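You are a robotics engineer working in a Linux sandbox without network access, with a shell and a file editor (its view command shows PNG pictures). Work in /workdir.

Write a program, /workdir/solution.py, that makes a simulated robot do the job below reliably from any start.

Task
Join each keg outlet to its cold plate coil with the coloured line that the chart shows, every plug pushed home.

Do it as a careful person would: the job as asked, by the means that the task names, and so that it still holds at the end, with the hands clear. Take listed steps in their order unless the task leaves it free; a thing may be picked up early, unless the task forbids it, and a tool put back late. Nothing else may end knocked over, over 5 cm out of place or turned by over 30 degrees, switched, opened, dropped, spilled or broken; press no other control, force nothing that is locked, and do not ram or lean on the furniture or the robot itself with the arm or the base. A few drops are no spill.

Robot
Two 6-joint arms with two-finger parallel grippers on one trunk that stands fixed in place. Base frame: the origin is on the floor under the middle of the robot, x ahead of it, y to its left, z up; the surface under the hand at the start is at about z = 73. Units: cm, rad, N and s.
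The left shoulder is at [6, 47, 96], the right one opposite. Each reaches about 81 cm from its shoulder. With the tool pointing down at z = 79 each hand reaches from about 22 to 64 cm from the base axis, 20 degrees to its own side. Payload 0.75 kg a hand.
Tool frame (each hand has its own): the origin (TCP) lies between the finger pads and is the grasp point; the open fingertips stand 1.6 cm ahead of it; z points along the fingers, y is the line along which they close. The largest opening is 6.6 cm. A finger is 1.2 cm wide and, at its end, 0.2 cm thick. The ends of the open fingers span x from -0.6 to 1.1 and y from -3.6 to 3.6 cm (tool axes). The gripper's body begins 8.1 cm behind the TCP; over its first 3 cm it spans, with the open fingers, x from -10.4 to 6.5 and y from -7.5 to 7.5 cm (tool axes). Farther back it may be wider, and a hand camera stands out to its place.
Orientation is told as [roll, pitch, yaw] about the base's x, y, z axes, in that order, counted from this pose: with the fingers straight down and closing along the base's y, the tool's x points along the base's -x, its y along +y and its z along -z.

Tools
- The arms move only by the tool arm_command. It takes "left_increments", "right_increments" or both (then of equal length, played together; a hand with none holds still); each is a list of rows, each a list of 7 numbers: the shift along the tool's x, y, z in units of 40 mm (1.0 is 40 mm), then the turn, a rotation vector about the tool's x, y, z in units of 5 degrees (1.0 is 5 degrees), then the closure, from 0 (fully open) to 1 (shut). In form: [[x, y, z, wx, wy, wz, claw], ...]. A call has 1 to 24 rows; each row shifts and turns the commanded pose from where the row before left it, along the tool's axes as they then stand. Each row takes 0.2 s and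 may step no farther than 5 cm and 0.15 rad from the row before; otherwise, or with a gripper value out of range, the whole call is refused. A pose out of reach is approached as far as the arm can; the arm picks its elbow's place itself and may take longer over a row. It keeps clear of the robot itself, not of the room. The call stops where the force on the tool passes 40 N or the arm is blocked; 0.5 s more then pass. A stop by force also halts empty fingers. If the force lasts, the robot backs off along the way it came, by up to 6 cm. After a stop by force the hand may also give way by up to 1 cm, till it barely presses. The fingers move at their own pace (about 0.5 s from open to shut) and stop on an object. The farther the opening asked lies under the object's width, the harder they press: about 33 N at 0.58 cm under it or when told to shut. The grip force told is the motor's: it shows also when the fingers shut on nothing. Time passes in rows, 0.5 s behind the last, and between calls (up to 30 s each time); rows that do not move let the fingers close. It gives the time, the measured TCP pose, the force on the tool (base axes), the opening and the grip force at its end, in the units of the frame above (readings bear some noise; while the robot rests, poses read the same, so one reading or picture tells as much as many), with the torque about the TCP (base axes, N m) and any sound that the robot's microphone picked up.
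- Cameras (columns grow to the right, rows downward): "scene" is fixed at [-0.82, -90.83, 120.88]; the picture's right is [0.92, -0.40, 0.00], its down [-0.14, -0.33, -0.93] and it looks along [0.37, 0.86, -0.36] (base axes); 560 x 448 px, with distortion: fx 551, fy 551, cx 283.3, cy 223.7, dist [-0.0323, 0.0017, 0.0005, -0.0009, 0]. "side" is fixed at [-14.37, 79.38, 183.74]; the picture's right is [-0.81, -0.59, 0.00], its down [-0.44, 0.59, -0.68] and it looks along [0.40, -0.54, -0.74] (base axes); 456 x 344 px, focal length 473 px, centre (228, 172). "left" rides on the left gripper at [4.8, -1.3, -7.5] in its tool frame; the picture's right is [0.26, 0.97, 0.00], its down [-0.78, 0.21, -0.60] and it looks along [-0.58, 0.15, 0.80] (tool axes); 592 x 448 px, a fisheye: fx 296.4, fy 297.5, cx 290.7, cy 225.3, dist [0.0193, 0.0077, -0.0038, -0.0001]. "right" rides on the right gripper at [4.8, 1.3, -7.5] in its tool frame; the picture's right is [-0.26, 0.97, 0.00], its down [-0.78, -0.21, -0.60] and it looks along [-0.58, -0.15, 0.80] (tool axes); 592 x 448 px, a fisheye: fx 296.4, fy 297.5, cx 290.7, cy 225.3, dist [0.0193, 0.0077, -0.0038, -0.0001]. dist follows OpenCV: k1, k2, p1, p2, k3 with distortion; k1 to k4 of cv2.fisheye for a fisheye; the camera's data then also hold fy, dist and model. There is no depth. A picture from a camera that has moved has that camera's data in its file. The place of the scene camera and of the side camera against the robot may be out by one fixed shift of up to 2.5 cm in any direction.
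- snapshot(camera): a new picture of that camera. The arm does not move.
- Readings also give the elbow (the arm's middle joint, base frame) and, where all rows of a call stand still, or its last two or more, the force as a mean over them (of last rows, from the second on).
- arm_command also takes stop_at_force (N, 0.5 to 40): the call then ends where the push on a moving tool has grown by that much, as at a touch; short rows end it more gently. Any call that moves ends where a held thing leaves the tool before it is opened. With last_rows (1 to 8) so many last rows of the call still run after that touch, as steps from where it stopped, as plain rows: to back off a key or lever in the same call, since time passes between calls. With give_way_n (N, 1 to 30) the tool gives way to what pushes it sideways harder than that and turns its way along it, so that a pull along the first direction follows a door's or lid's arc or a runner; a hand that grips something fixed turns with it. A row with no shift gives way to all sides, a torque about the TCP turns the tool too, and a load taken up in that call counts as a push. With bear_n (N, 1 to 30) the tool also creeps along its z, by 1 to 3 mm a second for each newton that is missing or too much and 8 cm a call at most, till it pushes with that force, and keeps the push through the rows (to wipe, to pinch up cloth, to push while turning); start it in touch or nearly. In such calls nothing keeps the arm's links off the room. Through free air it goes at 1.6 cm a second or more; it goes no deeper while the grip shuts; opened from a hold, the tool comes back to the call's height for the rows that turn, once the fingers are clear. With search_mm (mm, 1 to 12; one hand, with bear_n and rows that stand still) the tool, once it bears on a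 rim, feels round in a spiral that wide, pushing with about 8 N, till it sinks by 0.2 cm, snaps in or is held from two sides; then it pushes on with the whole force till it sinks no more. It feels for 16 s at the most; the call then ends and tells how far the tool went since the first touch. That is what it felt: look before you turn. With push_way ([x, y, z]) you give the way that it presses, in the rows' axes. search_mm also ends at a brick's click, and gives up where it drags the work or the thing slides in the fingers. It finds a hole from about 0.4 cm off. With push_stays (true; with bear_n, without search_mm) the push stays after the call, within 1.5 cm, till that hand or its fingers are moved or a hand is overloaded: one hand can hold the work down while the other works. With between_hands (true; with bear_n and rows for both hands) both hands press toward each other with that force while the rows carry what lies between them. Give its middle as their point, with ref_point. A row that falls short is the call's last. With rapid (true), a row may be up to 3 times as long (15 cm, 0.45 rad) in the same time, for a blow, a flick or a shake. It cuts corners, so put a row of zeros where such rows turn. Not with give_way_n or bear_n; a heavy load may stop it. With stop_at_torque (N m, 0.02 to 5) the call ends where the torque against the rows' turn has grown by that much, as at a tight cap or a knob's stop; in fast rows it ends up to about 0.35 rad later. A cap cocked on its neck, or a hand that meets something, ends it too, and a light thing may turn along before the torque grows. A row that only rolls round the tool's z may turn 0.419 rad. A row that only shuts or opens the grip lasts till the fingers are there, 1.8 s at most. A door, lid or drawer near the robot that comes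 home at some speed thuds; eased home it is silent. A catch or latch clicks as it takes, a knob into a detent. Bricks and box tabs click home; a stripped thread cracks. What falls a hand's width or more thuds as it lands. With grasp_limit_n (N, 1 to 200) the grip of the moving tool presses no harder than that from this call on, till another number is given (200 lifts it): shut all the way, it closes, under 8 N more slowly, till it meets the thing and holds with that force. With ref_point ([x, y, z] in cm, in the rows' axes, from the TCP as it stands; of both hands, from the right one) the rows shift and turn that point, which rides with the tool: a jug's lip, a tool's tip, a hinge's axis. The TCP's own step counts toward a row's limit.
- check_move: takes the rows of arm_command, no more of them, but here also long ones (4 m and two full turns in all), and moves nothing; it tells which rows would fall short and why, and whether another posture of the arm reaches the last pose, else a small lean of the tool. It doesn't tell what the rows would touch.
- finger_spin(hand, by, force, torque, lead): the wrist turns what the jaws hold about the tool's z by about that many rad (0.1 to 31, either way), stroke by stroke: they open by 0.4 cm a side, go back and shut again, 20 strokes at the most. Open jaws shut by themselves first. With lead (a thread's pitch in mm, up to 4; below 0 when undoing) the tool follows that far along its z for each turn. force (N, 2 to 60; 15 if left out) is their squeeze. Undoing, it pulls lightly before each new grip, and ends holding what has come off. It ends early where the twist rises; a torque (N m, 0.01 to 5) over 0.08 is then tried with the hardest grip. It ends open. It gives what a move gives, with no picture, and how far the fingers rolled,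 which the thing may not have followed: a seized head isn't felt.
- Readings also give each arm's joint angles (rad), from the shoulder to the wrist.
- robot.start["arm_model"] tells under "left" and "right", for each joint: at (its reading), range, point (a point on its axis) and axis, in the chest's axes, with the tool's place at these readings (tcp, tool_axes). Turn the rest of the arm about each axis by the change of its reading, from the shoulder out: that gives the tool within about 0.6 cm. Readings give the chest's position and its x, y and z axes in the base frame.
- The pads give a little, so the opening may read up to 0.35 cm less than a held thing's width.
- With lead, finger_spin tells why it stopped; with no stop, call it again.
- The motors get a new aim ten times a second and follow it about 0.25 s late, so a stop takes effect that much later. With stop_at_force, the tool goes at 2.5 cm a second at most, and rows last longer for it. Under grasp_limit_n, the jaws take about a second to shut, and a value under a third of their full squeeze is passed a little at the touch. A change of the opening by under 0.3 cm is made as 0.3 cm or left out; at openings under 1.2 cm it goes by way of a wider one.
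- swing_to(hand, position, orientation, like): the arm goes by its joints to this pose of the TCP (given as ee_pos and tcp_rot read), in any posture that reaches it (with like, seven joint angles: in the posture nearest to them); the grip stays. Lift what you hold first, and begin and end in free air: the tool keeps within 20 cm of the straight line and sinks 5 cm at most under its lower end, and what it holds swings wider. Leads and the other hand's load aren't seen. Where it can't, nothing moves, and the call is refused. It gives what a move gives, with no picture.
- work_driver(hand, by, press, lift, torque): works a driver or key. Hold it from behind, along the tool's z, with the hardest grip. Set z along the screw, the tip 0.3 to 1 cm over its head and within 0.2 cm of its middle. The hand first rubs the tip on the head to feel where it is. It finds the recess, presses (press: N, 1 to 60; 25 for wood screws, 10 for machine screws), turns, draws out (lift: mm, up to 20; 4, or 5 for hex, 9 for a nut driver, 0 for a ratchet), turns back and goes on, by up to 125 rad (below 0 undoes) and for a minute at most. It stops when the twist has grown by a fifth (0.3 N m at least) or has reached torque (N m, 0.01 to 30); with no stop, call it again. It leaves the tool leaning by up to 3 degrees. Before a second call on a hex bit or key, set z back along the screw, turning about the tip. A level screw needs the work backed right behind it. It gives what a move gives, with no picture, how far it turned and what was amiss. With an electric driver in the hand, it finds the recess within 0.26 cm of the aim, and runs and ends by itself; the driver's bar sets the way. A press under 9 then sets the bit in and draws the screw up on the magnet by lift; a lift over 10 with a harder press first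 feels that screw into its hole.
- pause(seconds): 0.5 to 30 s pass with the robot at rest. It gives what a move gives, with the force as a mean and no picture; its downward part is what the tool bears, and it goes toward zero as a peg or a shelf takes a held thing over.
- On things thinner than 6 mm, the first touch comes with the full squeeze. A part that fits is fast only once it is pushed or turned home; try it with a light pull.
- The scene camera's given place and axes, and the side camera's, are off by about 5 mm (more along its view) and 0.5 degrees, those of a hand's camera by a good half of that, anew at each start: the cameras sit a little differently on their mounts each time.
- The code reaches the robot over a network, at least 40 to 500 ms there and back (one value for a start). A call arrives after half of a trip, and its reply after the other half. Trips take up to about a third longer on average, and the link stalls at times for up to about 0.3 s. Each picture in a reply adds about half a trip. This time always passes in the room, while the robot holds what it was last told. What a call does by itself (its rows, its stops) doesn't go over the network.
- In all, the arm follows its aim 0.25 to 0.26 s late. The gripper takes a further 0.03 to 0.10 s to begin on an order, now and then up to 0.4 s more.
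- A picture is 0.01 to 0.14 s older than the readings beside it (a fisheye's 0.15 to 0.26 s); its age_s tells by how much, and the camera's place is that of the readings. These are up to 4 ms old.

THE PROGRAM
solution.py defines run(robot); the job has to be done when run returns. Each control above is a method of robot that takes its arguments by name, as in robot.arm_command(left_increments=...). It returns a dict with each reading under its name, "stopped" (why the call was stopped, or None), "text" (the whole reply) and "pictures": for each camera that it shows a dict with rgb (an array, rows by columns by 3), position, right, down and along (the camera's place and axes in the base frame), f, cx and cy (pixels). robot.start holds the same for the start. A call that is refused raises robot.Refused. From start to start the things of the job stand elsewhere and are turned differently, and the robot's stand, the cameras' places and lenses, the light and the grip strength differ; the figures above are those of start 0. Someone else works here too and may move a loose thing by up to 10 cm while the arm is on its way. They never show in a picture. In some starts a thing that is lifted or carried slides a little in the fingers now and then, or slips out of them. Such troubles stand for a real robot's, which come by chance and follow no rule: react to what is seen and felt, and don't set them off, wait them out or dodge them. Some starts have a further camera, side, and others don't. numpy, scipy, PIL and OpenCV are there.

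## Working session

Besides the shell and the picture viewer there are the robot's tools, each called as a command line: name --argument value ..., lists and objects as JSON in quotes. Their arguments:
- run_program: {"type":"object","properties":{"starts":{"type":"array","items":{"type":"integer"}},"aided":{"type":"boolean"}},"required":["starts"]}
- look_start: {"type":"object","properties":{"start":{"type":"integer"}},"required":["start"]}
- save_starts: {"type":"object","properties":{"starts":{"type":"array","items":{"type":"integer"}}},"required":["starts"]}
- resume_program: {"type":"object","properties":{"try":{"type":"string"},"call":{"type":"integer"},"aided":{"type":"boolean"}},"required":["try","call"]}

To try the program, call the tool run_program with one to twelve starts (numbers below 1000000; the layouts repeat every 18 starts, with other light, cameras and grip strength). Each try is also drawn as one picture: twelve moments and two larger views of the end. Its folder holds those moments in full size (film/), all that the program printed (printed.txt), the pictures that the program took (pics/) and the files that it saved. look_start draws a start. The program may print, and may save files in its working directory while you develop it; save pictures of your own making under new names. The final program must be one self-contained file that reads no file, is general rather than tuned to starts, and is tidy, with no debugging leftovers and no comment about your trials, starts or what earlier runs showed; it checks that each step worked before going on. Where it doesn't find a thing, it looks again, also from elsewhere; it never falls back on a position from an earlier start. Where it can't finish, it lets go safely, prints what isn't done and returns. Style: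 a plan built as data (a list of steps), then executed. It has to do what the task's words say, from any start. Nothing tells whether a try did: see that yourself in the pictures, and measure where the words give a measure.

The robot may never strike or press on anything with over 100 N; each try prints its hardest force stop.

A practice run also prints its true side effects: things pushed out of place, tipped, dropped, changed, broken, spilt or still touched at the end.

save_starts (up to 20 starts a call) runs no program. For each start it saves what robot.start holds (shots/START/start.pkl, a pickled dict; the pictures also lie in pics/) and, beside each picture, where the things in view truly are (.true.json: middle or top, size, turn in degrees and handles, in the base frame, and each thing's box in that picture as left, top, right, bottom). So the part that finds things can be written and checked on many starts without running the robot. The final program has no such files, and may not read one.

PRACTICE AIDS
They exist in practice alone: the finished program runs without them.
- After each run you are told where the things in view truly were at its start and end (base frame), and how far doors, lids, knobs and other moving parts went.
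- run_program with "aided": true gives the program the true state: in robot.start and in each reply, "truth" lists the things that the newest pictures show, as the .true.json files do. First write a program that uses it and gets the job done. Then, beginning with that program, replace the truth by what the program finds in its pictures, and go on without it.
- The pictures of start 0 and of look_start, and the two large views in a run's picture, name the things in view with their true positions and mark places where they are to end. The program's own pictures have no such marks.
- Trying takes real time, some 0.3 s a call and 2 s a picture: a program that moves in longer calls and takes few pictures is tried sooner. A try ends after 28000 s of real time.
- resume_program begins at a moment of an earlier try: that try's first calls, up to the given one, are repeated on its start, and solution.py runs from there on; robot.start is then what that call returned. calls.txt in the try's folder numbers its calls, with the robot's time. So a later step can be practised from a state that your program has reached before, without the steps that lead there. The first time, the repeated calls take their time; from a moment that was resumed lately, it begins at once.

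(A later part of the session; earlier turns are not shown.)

run_program --starts '[19,20,25,27,28,29,30,31,32,33,34,35]' --aided true

```text
start 19: the program ran to its end; ended at 984 s after 545 calls; force stops 0; side effects: none; picture: runs/021_start19/film.png
truly, at the start (base frame, cm): green beer line middle [33.6, 7.1, 73.4]; green line plug middle [32.7, 37.5, 73.8], turned 2.0 degrees; green line plug middle [34.4, -23.3, 73.8], turned -179.0 degrees; orange beer line middle [26.2, 3.8, 73.4]; orange line plug middle [26.3, 34.2, 73.8], turned 180.0 degrees; orange line plug middle [26.1, -26.6, 73.8], turned 0.0 degrees; black beer line middle [51.4, -14.8, 73.4]; black line plug middle [49.7, 15.5, 73.8], turned 3.0 degrees; black line plug middle [53.2, -45.2, 73.8], turned -177.0 degrees; yellow beer line middle [29.3, -8.3, 73.4]; yellow line plug middle [30.5, 22.1, 73.8], turned -178.0 degrees; yellow line plug middle [26.8, -38.5, 73.8], turned -3.0 degrees; blue beer line middle [42.5, -5.2, 73.4]; blue line plug middle [37.1, 24.7, 73.8], turned -169.0 degrees; blue line plug middle [48.0, -35.1, 73.8], turned -170.0 degrees
truly, at the end (base frame, cm): green beer line middle [38.7, 2.2, 75.2]; green line plug middle [52.4, 19.5, 77.5], turned 86.0 degrees; green line plug middle [52.4, -14.5, 77.5], turned -95.0 degrees; orange beer line middle [37.4, 2.4, 75.3]; orange line plug middle [52.4, 14.5, 77.5], turned 89.0 degrees; orange line plug middle [52.4, -9.5, 77.5], turned -90.0 degrees; black beer line middle [38.8, -8.0, 75.1]; black line plug middle [52.4, 9.5, 77.5], turned -90.0 degrees; black line plug middle [52.4, -24.5, 77.5], turned -93.0 degrees; yellow beer line middle [37.4, -8.4, 75.3]; yellow line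 plug middle [52.4, 4.5, 77.5], turned -89.0 degrees; yellow line plug middle [52.4, -19.5, 77.5], turned 169.0 degrees; blue beer line middle [38.4, -13.6, 75.5]; blue line plug middle [52.4, -0.5, 77.5], turned -90.0 degrees; blue line plug middle [52.4, -29.5, 77.5], turned -90.0 degrees
545 All ten plugs are home.
done 10 tries [2, 1, 1, 1, 1, 1, 1, 1, 1, 1] cpu 41

start 20: the program ran to its end; ended at 1091 s after 602 calls; force stops 0; side effects: none; picture: runs/021_start20/film.png
truly, at the start (base frame, cm): green beer line middle [46.6, -20.6, 73.4]; green line plug middle [50.1, 9.4, 73.8], turned 0.0 degrees; green line plug middle [41.7, -50.5, 73.8], turned 174.0 degrees; orange beer line middle [25.4, -6.5, 73.4]; orange line plug middle [26.2, 24.0, 73.8], turned 178.0 degrees; orange line plug middle [24.7, -36.8, 73.8], turned -1.0 degrees; black beer line middle [45.6, -17.9, 73.7]; black line plug middle [43.8, 12.4, 73.8], turned -178.0 degrees; black line plug middle [49.4, -48.1, 73.9], turned 5.0 degrees; yellow beer line middle [30.1, -4.6, 73.4]; yellow line plug middle [30.8, 25.8, 73.8], turned 178.0 degrees; yellow line plug middle [29.4, -35.0, 73.8], turned -1.0 degrees; blue beer line middle [36.7, -13.0, 73.4]; blue line plug middle [37.6, 17.4, 73.8], turned 179.0 degrees; blue line plug middle [35.9, -43.3, 73.8], turned 178.0 degrees
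truly, at the end (base frame, cm): green beer line middle [39.0, -3.8, 75.5]; green line plug middle [52.4, 14.5, 77.5], turned -90.0 degrees; green line plug middle [52.4, -19.5, 77.5], turned -90.0 degrees; orange beer line middle [37.3, -3.2, 75.5]; orange line plug middle [52.4, 9.5, 77.5], turned -89.0 degrees; orange line plug middle [52.4, -14.5, 77.5], turned -90.0 degrees; black beer line middle [39.0, -13.8, 75.0]; black line plug middle [52.4, 4.5, 77.5], turned -89.0 degrees; black line plug middle [52.4, -29.5, 77.5], turned -91.0 degrees; yellow beer line middle [37.3, -12.9, 75.3]; yellow line plug middle [52.4, -0.5, 77.5], turned -88.0 degrees; yellow line plug middle [52.4, -24.5, 77.5], turned -89.0 degrees; blue beer line middle [37.9, -20.7, 75.3]; blue line plug middle [52.4, -5.5, 77.5], turned -89.0 degrees; blue line plug middle [52.4, -34.5, 77.5], turned -91.0 degrees
602 All ten plugs are home.
done 10 tries [2, 1, 2, 1, 2, 1, 1, 1, 1, 1] cpu 47

start 25: the program ran to its end; ended at 1098 s after 651 calls; force stops 0; side effects: none; picture: runs/021_start25/film.png
truly, at the start (base frame, cm): green beer line middle [34.2, 12.6, 73.4]; green line plug middle [34.3, 42.7, 73.8], turned -173.0 degrees; green line plug middle [32.2, -17.5, 73.8], turned 180.0 degrees; orange beer line middle [25.2, 3.2, 73.4]; orange line plug middle [23.8, 33.6, 73.8], turned -178.0 degrees; orange line plug middle [26.6, -27.1, 73.8], turned 3.0 degrees; black beer line middle [48.8, 14.5, 73.5]; black line plug middle [46.3, 44.8, 73.8], turned -176.0 degrees; black line plug middle [51.3, -15.8, 73.8], turned 3.0 degrees; yellow beer line middle [36.5, -6.2, 73.5]; yellow line plug middle [26.7, 21.9, 73.8], turned 28.0 degrees;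 yellow line plug middle [37.9, -36.2, 73.8], turned 174.0 degrees; blue beer line middle [48.8, 2.5, 73.6]; blue line plug middle [45.8, 32.6, 73.8], turned 6.0 degrees; blue line plug middle [51.0, -27.8, 73.8], turned -175.0 degrees; line chart middle [77.6, 28.7, 86.3], turned -90.0 degrees
truly, at the end (base frame, cm): green beer line middle [38.6, 12.0, 75.4]; green line plug middle [52.4, 29.5, 77.5], turned 67.0 degrees; green line plug middle [52.4, -4.5, 77.5], turned -90.0 degrees; orange beer line middle [37.3, 11.9, 75.4]; orange line plug middle [52.4, 24.5, 77.5], turned -91.0 degrees; orange line plug middle [52.4, 0.5, 77.5], turned -91.0 degrees; black beer line middle [40.2, 5.0, 75.8]; black line plug middle [52.4, 19.5, 77.5], turned 90.0 degrees; black line plug middle [52.4, -14.5, 77.5], turned -90.0 degrees; yellow beer line middle [38.5, -1.3, 75.5]; yellow line plug middle [52.4, 14.5, 77.5], turned -89.0 degrees; yellow line plug middle [52.4, -9.5, 77.5], turned -86.0 degrees; blue beer line middle [38.2, -3.5, 75.3]; blue line plug middle [52.4, 9.5, 77.5], turned -87.0 degrees; blue line plug middle [52.4, -19.5, 77.5], turned -92.0 degrees
651 All ten plugs are home.
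done 10 tries [1, 1, 1, 2, 1, 1, 1, 2, 2, 1] cpu 47

start 27: the program ran to its end; ended at 1298 s after 691 calls; force stops 0; side effects: none; picture: runs/021_start27/film.png
truly, at the start (base frame, cm): green beer line middle [42.3, 2.5, 73.4]; green line plug middle [42.2, 32.2, 73.8], turned -169.0 degrees; green line plug middle [32.3, -25.5, 73.8], turned -34.0 degrees; orange beer line middle [26.8, -13.0, 73.4]; orange line plug middle [27.4, 17.4, 73.8], turned 179.0 degrees; orange line plug middle [26.2, -43.3, 73.8], turned -1.0 degrees; black beer line middle [48.5, -2.6, 73.4]; black line plug middle [47.8, 27.6, 73.8], turned 3.0 degrees; black line plug middle [46.9, -32.9, 73.8], turned 175.0 degrees; yellow beer line middle [32.9, -0.1, 73.4]; yellow line plug middle [35.9, 30.2, 73.8], turned 174.0 degrees; yellow line plug middle [30.0, -30.3, 73.8], turned -4.0 degrees; blue beer line middle [43.9, -8.8, 73.7]; blue line plug middle [37.8, 21.0, 73.9], turned 6.0 degrees; blue line plug middle [51.5, -38.2, 73.8], turned -163.0 degrees
truly, at the end (base frame, cm): green beer line middle [38.8, 2.3, 75.1]; green line plug middle [52.4, 19.5, 77.5], turned 85.0 degrees; green line plug middle [52.4, -14.5, 77.5], turned 108.0 degrees; orange beer line middle [37.4, 1.5, 75.3]; orange line plug middle [52.4, 14.5, 77.5], turned -92.0 degrees; orange line plug middle [52.4, -9.5, 77.5], turned -90.0 degrees; black beer line middle [39.2, -8.7, 75.2]; black line plug middle [52.4, 9.5, 77.5], turned -89.0 degrees; black line plug middle [52.4, -24.5, 77.5], turned -90.0 degrees; yellow beer line middle [37.3, -7.8, 75.2]; yellow line plug middle [52.4, 4.5, 77.5], turned -76.0 degrees; yellow line plug middle [52.4, -19.5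, 77.5], turned -94.0 degrees; blue beer line middle [38.4, -12.6, 75.3]; blue line plug middle [52.4, -0.5, 77.5], turned -92.0 degrees; blue line plug middle [52.4, -29.5, 77.5], turned -87.0 degrees
233 Trouble with the black line's plug for its keg outlet: there is no room for the fingers.
691 All ten plugs are home.
done 10 tries [1, 1, 5, 2, 1, 1, 1, 1, 1, 1] cpu 54

start 28: the program ran to its end; ended at 1319 s after 747 calls; force stops 0; side effects: none; picture: runs/021_start28/film.png
truly, at the start (base frame, cm): green beer line middle [38.5, -15.3, 73.4]; green line plug middle [35.6, 15.0, 73.8], turned 5.0 degrees; green line plug middle [42.2, -45.5, 73.8], turned -177.0 degrees; orange beer line middle [24.4, -2.2, 73.4]; orange line plug middle [24.7, 28.2, 73.8], turned 179.0 degrees; orange line plug middle [24.1, -32.6, 73.8], turned 0.0 degrees; black beer line middle [39.3, 4.9, 73.4]; black line plug middle [36.0, 35.2, 73.8], turned 9.0 degrees; black line plug middle [41.8, -25.4, 73.8], turned 17.0 degrees; yellow beer line middle [31.4, -14.3, 73.4]; yellow line plug middle [27.8, 15.9, 73.8], turned -174.0 degrees; yellow line plug middle [34.9, -44.5, 73.8], turned 7.0 degrees; blue beer line middle [47.8, -13.4, 73.4]; blue line plug middle [49.7, 17.0, 73.8], turned 177.0 degrees; blue line plug middle [45.9, -43.7, 73.8], turned 176.0 degrees
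truly, at the end (base frame, cm): green beer line middle [41.3, -2.4, 75.3]; green line plug middle [52.4, 19.4, 77.5], turned -87.0 degrees; green line plug middle [52.4, -14.5, 77.5], turned 89.0 degrees; orange beer line middle [37.3, 2.3, 75.3]; orange line plug middle [52.4, 14.5, 77.5], turned -90.0 degrees; orange line plug middle [52.4, -9.5, 77.5], turned -89.0 degrees; black beer line middle [40.7, -8.2, 75.5]; black line plug middle [52.4, 9.5, 77.5], turned 89.0 degrees; black line plug middle [52.4, -24.5, 77.5], turned 83.0 degrees; yellow beer line middle [37.4, -8.4, 75.2]; yellow line plug middle [52.4, 4.5, 77.5], turned -90.0 degrees; yellow line plug middle [52.4, -19.5, 77.5], turned -90.0 degrees; blue beer line middle [39.2, -12.7, 75.3]; blue line plug middle [52.4, -0.5, 77.5], turned -90.0 degrees; blue line plug middle [52.4, -29.5, 77.5], turned -93.0 degrees
747 All ten plugs are home.
done 10 tries [4, 1, 2, 1, 1, 1, 1, 1, 1, 2] cpu 52

start 29: the program ran to its end; ended at 1018 s after 607 calls; force stops 0; side effects: none; picture: runs/021_start29/film.png
truly, at the start (base frame, cm): green beer line middle [30.5, 8.9, 73.5]; green line plug middle [29.8, 39.1, 73.8], turned 5.0 degrees; green line plug middle [33.1, -21.1, 73.8], turned -169.0 degrees; orange beer line middle [27.1, -7.9, 73.4]; orange line plug middle [26.2, 22.6, 73.8], turned -179.0 degrees; orange line plug middle [27.9, -38.2, 73.8], turned 2.0 degrees; black beer line middle [46.0, -8.3, 73.4]; black line plug middle [47.4, 22.0, 73.8], turned -3.0 degrees; black line plug middle [44.7, -38.7, 73.8], turned 177.0 degrees; yellow beer line middle [29.6, 3.0, 73.5]; yellow line plug middle [28.7, 33.5, 73.8], turned 179.0 degrees; yellow line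 plug middle [31.2, -27.3, 73.8], turned 2.0 degrees; blue beer line middle [42.9, 3.8, 73.5]; blue line plug middle [38.2, 33.9, 73.8], turned 8.0 degrees; blue line plug middle [50.2, -25.6, 73.8], turned -113.0 degrees
truly, at the end (base frame, cm): green beer line middle [39.2, 5.9, 75.1]; green line plug middle [52.4, 24.5, 77.5], turned -86.0 degrees; green line plug middle [52.4, -9.5, 77.5], turned -93.0 degrees; orange beer line middle [37.4, 6.7, 75.4]; orange line plug middle [52.4, 19.5, 77.5], turned -90.0 degrees; orange line plug middle [52.4, -4.5, 77.5], turned -91.0 degrees; black beer line middle [41.1, -5.4, 75.2]; black line plug middle [52.4, 14.5, 77.5], turned -90.0 degrees; black line plug middle [52.4, -19.5, 77.5], turned -82.0 degrees; yellow beer line middle [38.0, -2.8, 75.7]; yellow line plug middle [52.4, 9.5, 77.5], turned 88.0 degrees; yellow line plug middle [52.4, -14.5, 77.5], turned 91.0 degrees; blue beer line middle [37.8, -9.5, 75.3]; blue line plug middle [52.4, 4.5, 77.5], turned -89.0 degrees; blue line plug middle [52.4, -24.5, 77.5], turned -91.0 degrees
124 Trouble with the blue line's plug for its coil: something lies under the fingers.
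382 Trouble with the green line's plug for its coil: something lies under the fingers.
607 All ten plugs are home.
done 10 tries [1, 3, 1, 1, 1, 2, 1, 1, 1, 1] cpu 49

start 30: the program ran to its end; ended at 1206 s after 637 calls; force stops 0; side effects: none; picture: runs/021_start30/film.png
truly, at the start (base frame, cm): green beer line middle [46.7, 3.1, 73.4]; green line plug middle [46.9, 33.5, 73.8], turned 0.0 degrees; green line plug middle [46.5, -27.3, 73.8], turned 178.0 degrees; orange beer line middle [29.6, -10.8, 73.4]; orange line plug middle [34.2, 19.2, 73.8], turned 161.0 degrees; orange line plug middle [29.0, -41.1, 73.8], turned 180.0 degrees; black beer line middle [49.6, -10.7, 73.4]; black line plug middle [48.3, 19.7, 73.8], turned 8.0 degrees; black line plug middle [51.1, -41.0, 73.8], turned -180.0 degrees; yellow beer line middle [27.9, -0.7, 73.6]; yellow line plug middle [24.8, 29.5, 73.8], turned -168.0 degrees; yellow line plug middle [33.0, -30.6, 73.9], turned 0.0 degrees; blue beer line middle [42.1, -8.2, 73.4]; blue line plug middle [37.8, 21.9, 73.8], turned -172.0 degrees; blue line plug middle [46.5, -38.3, 73.8], turned -172.0 degrees
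truly, at the end (base frame, cm): green beer line middle [39.7, 0.6, 75.4]; green line plug middle [52.4, 19.5, 77.5], turned 88.0 degrees; green line plug middle [52.4, -14.5, 77.5], turned -110.0 degrees; orange beer line middle [37.6, 0.4, 75.3]; orange line plug middle [52.4, 14.5, 77.5], turned -89.0 degrees; orange line plug middle [52.4, -9.5, 77.5], turned -108.0 degrees; black beer line middle [38.7, -8.3, 75.2]; black line plug middle [52.4, 9.5, 77.5], turned 89.0 degrees; black line plug middle [52.4, -24.5, 77.5], turned 92.0 degrees; yellow beer line middle [37.7, -5.2, 75.8]; yellow line plug middle [52.4, 4.5, 77.5], turned 89.0 degrees; yellow line plug middle [52.4, -19.5, 77.5], turned 89.0 degrees; blue beer line middle [38.9, -12.0, 75.5]; blue line plug middle [52.4, -0.5, 77.5], turned -88.0 degrees; blue line plug middle [52.4, -29.5, 77.5], turned -90.0 degrees
637 All ten plugs are home.
done 10 tries [2, 1, 1, 3, 1, 1, 1, 1, 2, 1] cpu 47

start 31: the program ran to its end; ended at 1057 s after 607 calls; force stops 0; side effects: none; picture: runs/021_start31/film.png
truly, at the start (base frame, cm): green beer line middle [40.0, -16.3, 73.6]; green line plug middle [23.3, 6.9, 73.8], turned 33.0 degrees; green line plug middle [45.8, -45.4, 73.8], turned -177.0 degrees; orange beer line middle [29.8, 4.6, 73.4]; orange line plug middle [33.5, 34.8, 73.8], turned 173.0 degrees; orange line plug middle [26.1, -25.5, 73.8], turned -6.0 degrees; black beer line middle [49.7, -13.2, 73.4]; black line plug middle [48.2, 17.0, 73.8], turned -173.0 degrees; black line plug middle [52.7, -43.1, 73.8], turned -167.0 degrees; yellow beer line middle [34.6, 8.0, 73.4]; yellow line plug middle [38.9, 38.1, 73.8], turned 171.0 degrees; yellow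 line plug middle [30.2, -22.0, 73.8], turned -6.0 degrees; blue beer line middle [41.1, 2.9, 73.4]; blue line plug middle [44.3, 33.1, 73.8], turned -4.0 degrees; blue line plug middle [37.1, -27.2, 73.8], turned 174.0 degrees
truly, at the end (base frame, cm): green beer line middle [39.2, 0.6, 75.4]; green line plug middle [52.4, 19.5, 77.5], turned -90.0 degrees; green line plug middle [52.4, -14.5, 77.5], turned 93.0 degrees; orange beer line middle [37.4, 1.7, 75.4]; orange line plug middle [52.4, 14.5, 77.5], turned -89.0 degrees; orange line plug middle [52.4, -9.5, 77.5], turned 151.0 degrees; black beer line middle [38.8, -7.7, 74.9]; black line plug middle [52.4, 9.5, 77.5], turned -88.0 degrees; black line plug middle [52.4, -24.5, 77.5], turned 92.0 degrees; yellow beer line middle [37.3, -7.8, 75.3]; yellow line plug middle [52.4, 4.5, 77.5], turned -82.0 degrees; yellow line plug middle [52.4, -19.5, 77.5], turned -91.0 degrees; blue beer line middle [39.1, -12.6, 75.5]; blue line plug middle [52.4, -0.5, 77.5], turned -90.0 degrees; blue line plug middle [52.4, -29.5, 77.5], turned -88.0 degrees
607 All ten plugs are home.
done 10 tries [2, 2, 1, 1, 2, 1, 1, 1, 1, 1] cpu 47

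start 32: the program ran to its end; ended at 1124 s after 607 calls; force stops 0; side effects: none; picture: runs/021_start32/film.png
truly, at the start (base frame, cm): green beer line middle [34.2, 6.1, 73.4]; green line plug middle [34.7, 36.5, 73.8], turned 14.0 degrees; green line plug middle [32.6, -24.2, 73.8], turned 177.0 degrees; orange beer line middle [29.3, -16.9, 73.4]; orange line plug middle [25.6, 13.3, 73.8], turned -173.0 degrees; orange line plug middle [33.0, -47.0, 73.8], turned 7.0 degrees; black beer line middle [46.7, 4.0, 73.4]; black line plug middle [45.7, 34.4, 73.8], turned 2.0 degrees; black line plug middle [47.7, -26.3, 73.8], turned -178.0 degrees; yellow beer line middle [31.1, 5.1, 73.5]; yellow line plug middle [28.1, 35.2, 73.8], turned 176.0 degrees; yellow line plug middle [37.4, -24.6, 73.8], turned 11.0 degrees; blue beer line middle [39.4, 2.4, 73.4]; blue line plug middle [38.3, 32.8, 73.8], turned -178.0 degrees; blue line plug middle [40.6, -28.0, 73.8], turned -178.0 degrees
truly, at the end (base frame, cm): green beer line middle [38.7, 2.2, 75.3]; green line plug middle [52.4, 19.5, 77.5], turned -81.0 degrees; green line plug middle [52.4, -14.5, 77.5], turned -95.0 degrees; orange beer line middle [37.4, 1.6, 75.3]; orange line plug middle [52.4, 14.5, 77.5], turned -84.0 degrees; orange line plug middle [52.4, -9.5, 77.5], turned 91.0 degrees; black beer line middle [38.7, -8.3, 75.4]; black line plug middle [52.4, 9.5, 77.5], turned 46.0 degrees; black line plug middle [52.4, -24.5, 77.5], turned 97.0 degrees; yellow beer line middle [37.3, -7.5, 75.4]; yellow line plug middle [52.4, 4.5, 77.5], turned -90.0 degrees; yellow line plug middle [52.4, -19.5, 77.5], turned -91.0 degrees; blue beer line middle [38.6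, -12.8, 75.3]; blue line plug middle [52.4, -0.5, 77.5], turned -92.0 degrees; blue line plug middle [52.4, -29.5, 77.5], turned -90.0 degrees
607 All ten plugs are home.
done 10 tries [1, 2, 1, 1, 1, 1, 1, 1, 2, 1] cpu 41

start 33: the program ran to its end; ended at 3805 s after 1685 calls; force stops 1, the hardest at 42 N; side effects: orange beer line a on the floor; picture: runs/021_start33/film.png
truly, at the start (base frame, cm): green beer line middle [42.2, -7.4, 73.5]; green line plug middle [45.3, 22.9, 73.9], turned -89.0 degrees; green line plug middle [41.6, -37.7, 73.8], turned -180.0 degrees; orange beer line middle [24.6, 3.5, 73.4]; orange line plug middle [24.1, 33.9, 73.8], turned -179.0 degrees; orange line plug middle [25.1, -26.9, 73.8], turned 1.0 degrees; black beer line middle [46.8, -0.6, 73.4]; black line plug middle [41.7, 29.4, 73.8], turned 9.0 degrees; black line plug middle [52.3, -30.5, 73.8], turned -175.0 degrees; yellow beer line middle [31.4, 2.1, 73.4]; yellow line plug middle [32.1, 32.5, 73.8], turned 179.0 degrees; yellow line plug middle [30.8, -28.3, 73.8], turned -1.0 degrees; blue beer line middle [50.8, 11.2, 73.5]; blue line plug middle [46.6, 41.1, 73.9], turned -58.0 degrees; blue line plug middle [48.6, -18.8, 73.9], turned -138.0 degrees
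truly, at the end (base frame, cm): green beer line middle [40.6, 8.3, 75.7]; green line plug middle [52.4, 29.4, 77.5], turned -88.0 degrees; green line plug middle [52.4, -4.5, 77.5], turned -88.0 degrees; orange beer line middle [20.6, -31.1, 1.3]; orange line plug middle [29.3, -12.8, 0.8], turned -170.0 degrees; orange line plug middle [3.1, -21.2, 5.9], turned -152.0 degrees; black beer line middle [40.2, 4.3, 75.1]; black line plug middle [52.4, 19.5, 77.5], turned -91.0 degrees; black line plug middle [52.4, -14.5, 77.5], turned 91.0 degrees; yellow beer line middle [37.3, 2.1, 75.7]; yellow line plug middle [52.4, 14.5, 77.5], turned -93.0 degrees; yellow line plug middle [52.4, -9.5, 77.5], turned -93.0 degrees; blue beer line middle [40.3, 0.1, 75.8]; blue line plug middle [52.4, 9.5, 77.5], turned 90.0 degrees; blue line plug middle [52.3, -19.4, 77.5], turned 88.0 degrees
307 Trouble with the green line's plug for its keg outlet: the left arm was held up on its way.
683 Trouble with the orange line's plug for its keg outlet: no way to take its plug was found.
729 Trouble with the orange line's plug for its keg outlet: no way to take its plug was found.
775 Trouble with the orange line's plug for its keg outlet: no way to take its plug was found.
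821 Trouble with the orange line's plug for its keg outlet: no way to take its plug was found.
867 Trouble with the orange line's plug for its keg outlet: no way to take its plug was found.
913 Trouble with the orange line's plug for its keg outlet: no way to take its plug was found.
959 Trouble with the orange line's plug for its keg outlet: no way to take its plug was found.
1005 Trouble with the orange line's plug for its keg outlet: no way to take its plug was found.
1051 Trouble with the orange line's plug for its keg outlet: no way to take its plug was found.
1097 Trouble with the orange line's plug for its keg outlet: no way to take its plug was found.
1143 Trouble with the orange line's plug for its keg outlet: no way to take its plug was found.
1189 Trouble with the orange line's plug for its keg outlet: no way to take its plug was found.
1235 Trouble with the orange line's plug for its coil: no way to take its plug was found.
1281 Trouble with the orange line's plug for its coil: no way to take its plug was found.
1327 Trouble with the orange line's plug for its coil: no way to take its plug was found.
1373 Trouble with the orange line's plug for its coil: no way to take its plug was found.
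1419 Trouble with the orange line's plug for its coil: no way to take its plug was found.
1465 Trouble with the orange line's plug for its coil: no way to take its plug was found.
1511 Trouble with the orange line's plug for its coil: no way to take its plug was found.
1557 Trouble with the orange line's plug for its coil: no way to take its plug was found.
1603 Trouble with the orange line's plug for its coil: no way to take its plug was found.
1649 Trouble with the orange line's plug for its coil: no way to take its plug was found.
1685 Not done: the orange line's plug for its keg outlet; the orange line's plug for its coil.
done 8 tries [1, 1, 2, 2, 3, 1, 1, 1, 12, 12] cpu 188

start 34: the program ran to its end; ended at 3276 s after 1417 calls; force stops 0; side effects: none; picture: runs/021_start34/film.png
truly, at the start (base frame, cm): green beer line middle [40.6, 4.1, 73.4]; green line plug middle [45.4, 33.7, 73.8], turned 179.0 degrees; green line plug middle [36.0, -25.6, 73.8], turned -180.0 degrees; orange beer line middle [33.3, -15.7, 73.5]; orange line plug middle [25.8, 13.7, 73.8], turned 14.0 degrees; orange line plug middle [38.4, -45.7, 73.8], turned -172.0 degrees; black beer line middle [39.6, -4.8, 73.6]; black line plug middle [34.9, 25.2, 73.8], turned 5.0 degrees; black line plug middle [45.6, -34.6, 73.8], turned -170.0 degrees; yellow beer line middle [29.7, -0.4, 73.4]; yellow line plug middle [26.0, 29.2, 73.8], turned -162.0 degrees; yellow line plug middle [31.7, -30.4, 73.8], turned -169.0 degrees; blue beer line middle [46.9, -12.0, 73.4]; blue line plug middle [46.2, 18.4, 73.8], turned 5.0 degrees; blue line plug middle [47.7, -42.4, 73.8], turned -179.0 degrees
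truly, at the end (base frame, cm): green beer line middle [38.9, 2.4, 75.1]; green line plug middle [52.4, 19.5, 77.5], turned 89.0 degrees; green line plug middle [52.4, -14.5, 77.5], turned 94.0 degrees; orange beer line middle [26.9, -10.8, 71.2]; orange line plug middle [14.3, -9.1, 49.1], turned -34.0 degrees; orange line plug middle [52.2, -9.6, 77.5], turned -93.0 degrees; black beer line middle [39.2, -8.9, 75.2]; black line plug middle [52.4, 9.5, 77.5], turned -88.0 degrees; black line plug middle [52.4, -24.5, 77.5], turned -95.0 degrees; yellow beer line middle [37.4, -8.5, 75.6]; yellow line plug middle [52.4, 4.5, 77.5], turned -80.0 degrees; yellow line plug middle [52.4, -19.5, 77.5], turned -92.0 degrees; blue beer line middle [38.8, -12.5, 75.6]; blue line plug middle [52.4, -0.5, 77.5], turned -88.0 degrees; blue line plug middle [52.3, -29.5, 77.5], turned -100.0 degrees
808 Trouble with the orange line's plug for its keg outlet: the fingers closed to 0.1 cm.
936 Trouble with the orange line's plug for its keg outlet: the fingers closed to 0.0 cm.
1000 Trouble with the orange line's plug for its keg outlet: the fingers closed to 0.0 cm.
1065 Trouble with the orange line's plug for its keg outlet: the fingers closed to 0.0 cm.
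1130 Trouble with the orange line's plug for its keg outlet: the fingers closed to 0.0 cm.
1195 Trouble with the orange line's plug for its keg outlet: the fingers closed to 0.0 cm.
1261 Trouble with the orange line's plug for its keg outlet: the fingers closed to 0.0 cm.
1316 Trouble with the orange line's plug for its keg outlet: there is no room for the fingers.
1381 Trouble with the orange line's plug for its keg outlet: the fingers closed to 0.0 cm.
1417 Not done: the orange line's plug for its keg outlet.
done 9 tries [2, 1, 1, 1, 1, 1, 12, 1, 1, 2] cpu 227

start 35: the program ran to its end; ended at 1604 s after 894 calls; force stops 0; side effects: none; picture: runs/021_start35/film.png
truly, at the start (base frame, cm): green beer line middle [44.0, -13.8, 73.4]; green line plug middle [47.8, 16.4, 73.8], turned -7.0 degrees; green line plug middle [40.2, -44.0, 73.8], turned 173.0 degrees; orange beer line middle [26.5, -10.9, 73.5]; orange line plug middle [25.4, 19.2, 73.8], turned 10.0 degrees; orange line plug middle [26.7, -41.1, 73.8], turned -173.0 degrees; black beer line middle [50.5, 0.3, 73.4]; black line plug middle [51.0, 30.7, 73.8], turned -1.0 degrees; black line plug middle [50.0, -30.1, 73.8], turned 179.0 degrees; yellow beer line middle [28.1, 4.2, 73.5]; yellow line plug middle [26.2, 34.5, 73.8], turned 8.0 degrees; yellow line plug middle [30.3, -25.9, 73.8], turned -169.0 degrees; blue beer line middle [34.8, 4.9, 73.4]; blue line plug middle [33.1, 35.3, 73.8], turned -176.0 degrees; blue line plug middle [36.5, -25.4, 73.8], turned -177.0 degrees
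truly, at the end (base frame, cm): green beer line middle [38.2, 0.3, 75.0]; green line plug middle [42.7, 27.5, 73.8], turned -27.0 degrees; green line plug middle [52.4, -14.5, 77.5], turned 96.0 degrees; orange beer line middle [37.6, 1.2, 75.3]; orange line plug middle [52.4, 14.5, 77.5], turned -87.0 degrees; orange line plug middle [52.4, -9.5, 77.5], turned -91.0 degrees; black beer line middle [39.9, -9.6, 75.1]; black line plug middle [52.4, 9.5, 77.5], turned -87.0 degrees; black line plug middle [52.4, -24.5, 77.5], turned -91.0 degrees; yellow beer line middle [38.4, -11.1, 75.7]; yellow line plug middle [52.4, 4.5, 77.5], turned -87.0 degrees; yellow line plug middle [52.4, -19.5, 77.5], turned -92.0 degrees; blue beer line middle [37.9, -15.7, 75.2]; blue line plug middle [52.4, -0.5, 77.5], turned -90.0 degrees; blue line plug middle [52.4, -29.5, 77.5], turned -90.0 degrees
231 Trouble with the green line's plug for its keg outlet: something lies under the fingers.
252 Trouble with the green line's plug for its keg outlet: something lies under the fingers.
273 Trouble with the green line's plug for its keg outlet: something lies under the fingers.
294 Trouble with the green line's plug for its keg outlet: something lies under the fingers.
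894 Not done: the green line's plug for its keg outlet.
done 9 tries [2, 2, 12, 1, 3, 1, 1, 1, 1, 1] cpu 72
```

```bash
cd /workdir; ls; wc -l src/*.py; cat build.sh; cat dev.py
```

```text
__pycache__
bench.pkl
bench.py
build.sh
cam.py
cov.py
dev.py
ins.py
lg.py
lib0.py
mk.py
mkresume.py
mont.py
pics
ref13.pkl
replay.py
runs
sh.py
shots
solution.py
src
src_018
start0
t10.py
t11.py
t12.py
t13.py
t14.py
t15.py
t16.py
t17.py
t18.py
t19.py
t2.py
t20.py
t21.py
t22.py
t3.py
t4.py
t5.py
t6.py
t7.py
t8.py
t9.py
t_col.py
t_fing.py
t_plug.py
t_ring.py
v
  370 src/a_core.py
  404 src/b_vision.py
  110 src/c_chart.py
   99 src/d_grasp.py
  609 src/e_job.py
 1592 total
#!/bin/sh
cd /workdir
if [ "$1" = final ]; then cat src/[a-e]_*.py > solution.py; else cat src/[a-e]_*.py dev.py > solution.py; fi
python -m py_compile solution.py && wc -l solution.py


# ======== development harness
import pickle, time, traceback, builtins
np.set_printoptions(precision=2, suppress=True, linewidth=200)
_run = run
class Spy:
    def __init__(s, robot):
        s.robot = robot; s.start = robot.start; s.Refused = robot.Refused; s.n = 0; s.last = robot.start; s.views = []; s.truth = {}; s.ctx = []
    def arm_command(s, **k):
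        r = s.robot.arm_command(**k); s.n += 1; s.last = r
        h = 'left' if 'left_increments' in k else 'right'
        ex = [l[:150] for l in r['text'].split('\n') if not l.startswith(('left_', 'right_', 'chest', 'time_s', 'left joints', 'right joints', 'stops so far'))]
        near = [(t['name'].split()[0], t['centre'], t['tilt']) for t in r.get('truth', []) if 'plug' in t['name'] and length(np.array(t['centre']) - r[h + '_ee_pos']) < 3.5]
        log('   ', s.n, r['time_s'], s.ctx[-1:], h[0], r[h + '_ee_pos'], 'F', np.array(r.get(h + '_mean force', r[h + '_contact_force'])).round(1), 'w', r[h + '_grip_width'], near, ex or '')
        return r
    def check_move(s, **k):
        r = s.robot.check_move(**k); s.n += 1; log('   ', s.n, 'check', r['text'][:110]); return r
    def snapshot(s, camera):
        r = s.robot.snapshot(camera=camera); s.n += 1; s.snap = r; return r
def log(*a):
    with open('log.txt', 'a') as f: builtins.print(*a, file=f)
def print(*a):
    log('!!', SPY.n, *a); builtins.print(SPY.n, *a)
def brief(x):
    if isinstance(x, Step): return f'<{x.colour} {"L" if x.mouth[1] > 0 else "R"}{x.socket.number}>'
    if isinstance(x, Arm): return x.hand
    if isinstance(x, Plug): return f'{x.colour}{x.centre} ax{x.axis} {x.score:.2f}'
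    if isinstance(x, Grasp): return f'G(cost {x.cost:.1f} {x.arm.hand} {x.pose.p} z{x.pose.R[:, 2]} open {x.opening:.1f} cord {x.on_cord} direct {x.direct} {brief(x.plug)})'
    if isinstance(x, Pose): return f'P{x.p}'
    if isinstance(x, (tuple, list)): return '(' + ', '.join(brief(v) for v in x) + ')'
    if isinstance(x, float): return f'{x:.2f}'
    if isinstance(x, View): return f'view{x.n}'
    return str(x)[:80]
def traced(owner, name):
    f = owner[name] if isinstance(owner, dict) else getattr(owner, name)
    def g(*a, **k):
        SPY.ctx.append(name)
        try: r = f(*a, **k)
        finally: SPY.ctx.pop()
        log('>', SPY.n, name, brief([v for v in a if isinstance(v, (Step, View))]), '->', brief(r)); return r
    if isinstance(owner, dict): owner[name] = g
    else: setattr(owner, name, g)
SKIP = False
if SKIP:
    _push = Job.push_home
    def push(job, step, arm, held, idle, feel):
        global PUSHES
        keep = PUSHES
        if 'reseat' not in SPY.ctx: PUSHES = [(9, 0)]
        try: return _push(job, step, arm, held, idle, feel)
        finally: PUSHES = keep
    Job.push_home = push
for _n in ('choose', 'aim_grasp', 'pick', 'plug_in', 'touch_down', 'lay_down', 'sight', 'line_up', 'enter', 'push_home', 'recover', 'let_go', 'ease', 'resting_place', 'loose_plugs', 'near_find', 'inspect', 'reseat', 'check_seat'):
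    if hasattr(Job, _n): traced(Job, _n)
for _n in ('find_held', 'calibrate', 'find_seated', 'assign'): traced(globals(), _n)
_look = Arm.look
def look(arm):
    v = _look(arm); v.n = SPY.n
    SPY.views.append(dict(n=SPY.n, h=arm.hand, ctx=list(SPY.ctx), reading=tuple(arm.reading), angles=arm.angles, width=arm.width, offsets=arm.offsets, mount_error=arm.mount_error,
        pic={k: (cv2.imencode('.png', x, [cv2.IMWRITE_PNG_COMPRESSION, 1])[1] if k == 'rgb' else x) for k, x in SPY.snap['pictures'][arm.hand].items()}, truth=SPY.snap.get('truth')))
    return v
Arm.look = look
_init = Job.__init__
def init(job, robot):
    _init(job, robot); SPY.job = job
Job.__init__ = init
def run(robot):
    global SPY
    SPY = Spy(robot); t0 = time.process_time()
    try: _run(SPY)
    except Exception: builtins.print(traceback.format_exc()[-900:]); log(traceback.format_exc())
    finally:
        j = SPY.job
        log('boxes', [(b.middle, b.yaw, b.pitch) for b in j.boxes], j.table, [np.degrees(a.offsets) for a in j.arms], [a.mount_error for a in j.arms])
        builtins.print('done', sum(s.done for s in j.plan), 'tries', [s.tries for s in j.plan], 'cpu', round(time.process_time() - t0))
        pickle.dump(dict(start={k: v for k, v in robot.start.items() if k != 'pictures'}, views=SPY.views, boxes=[(b.middle, b.yaw, b.pitch) for b in j.boxes], table=j.table), open('views.pkl', 'wb'))
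```

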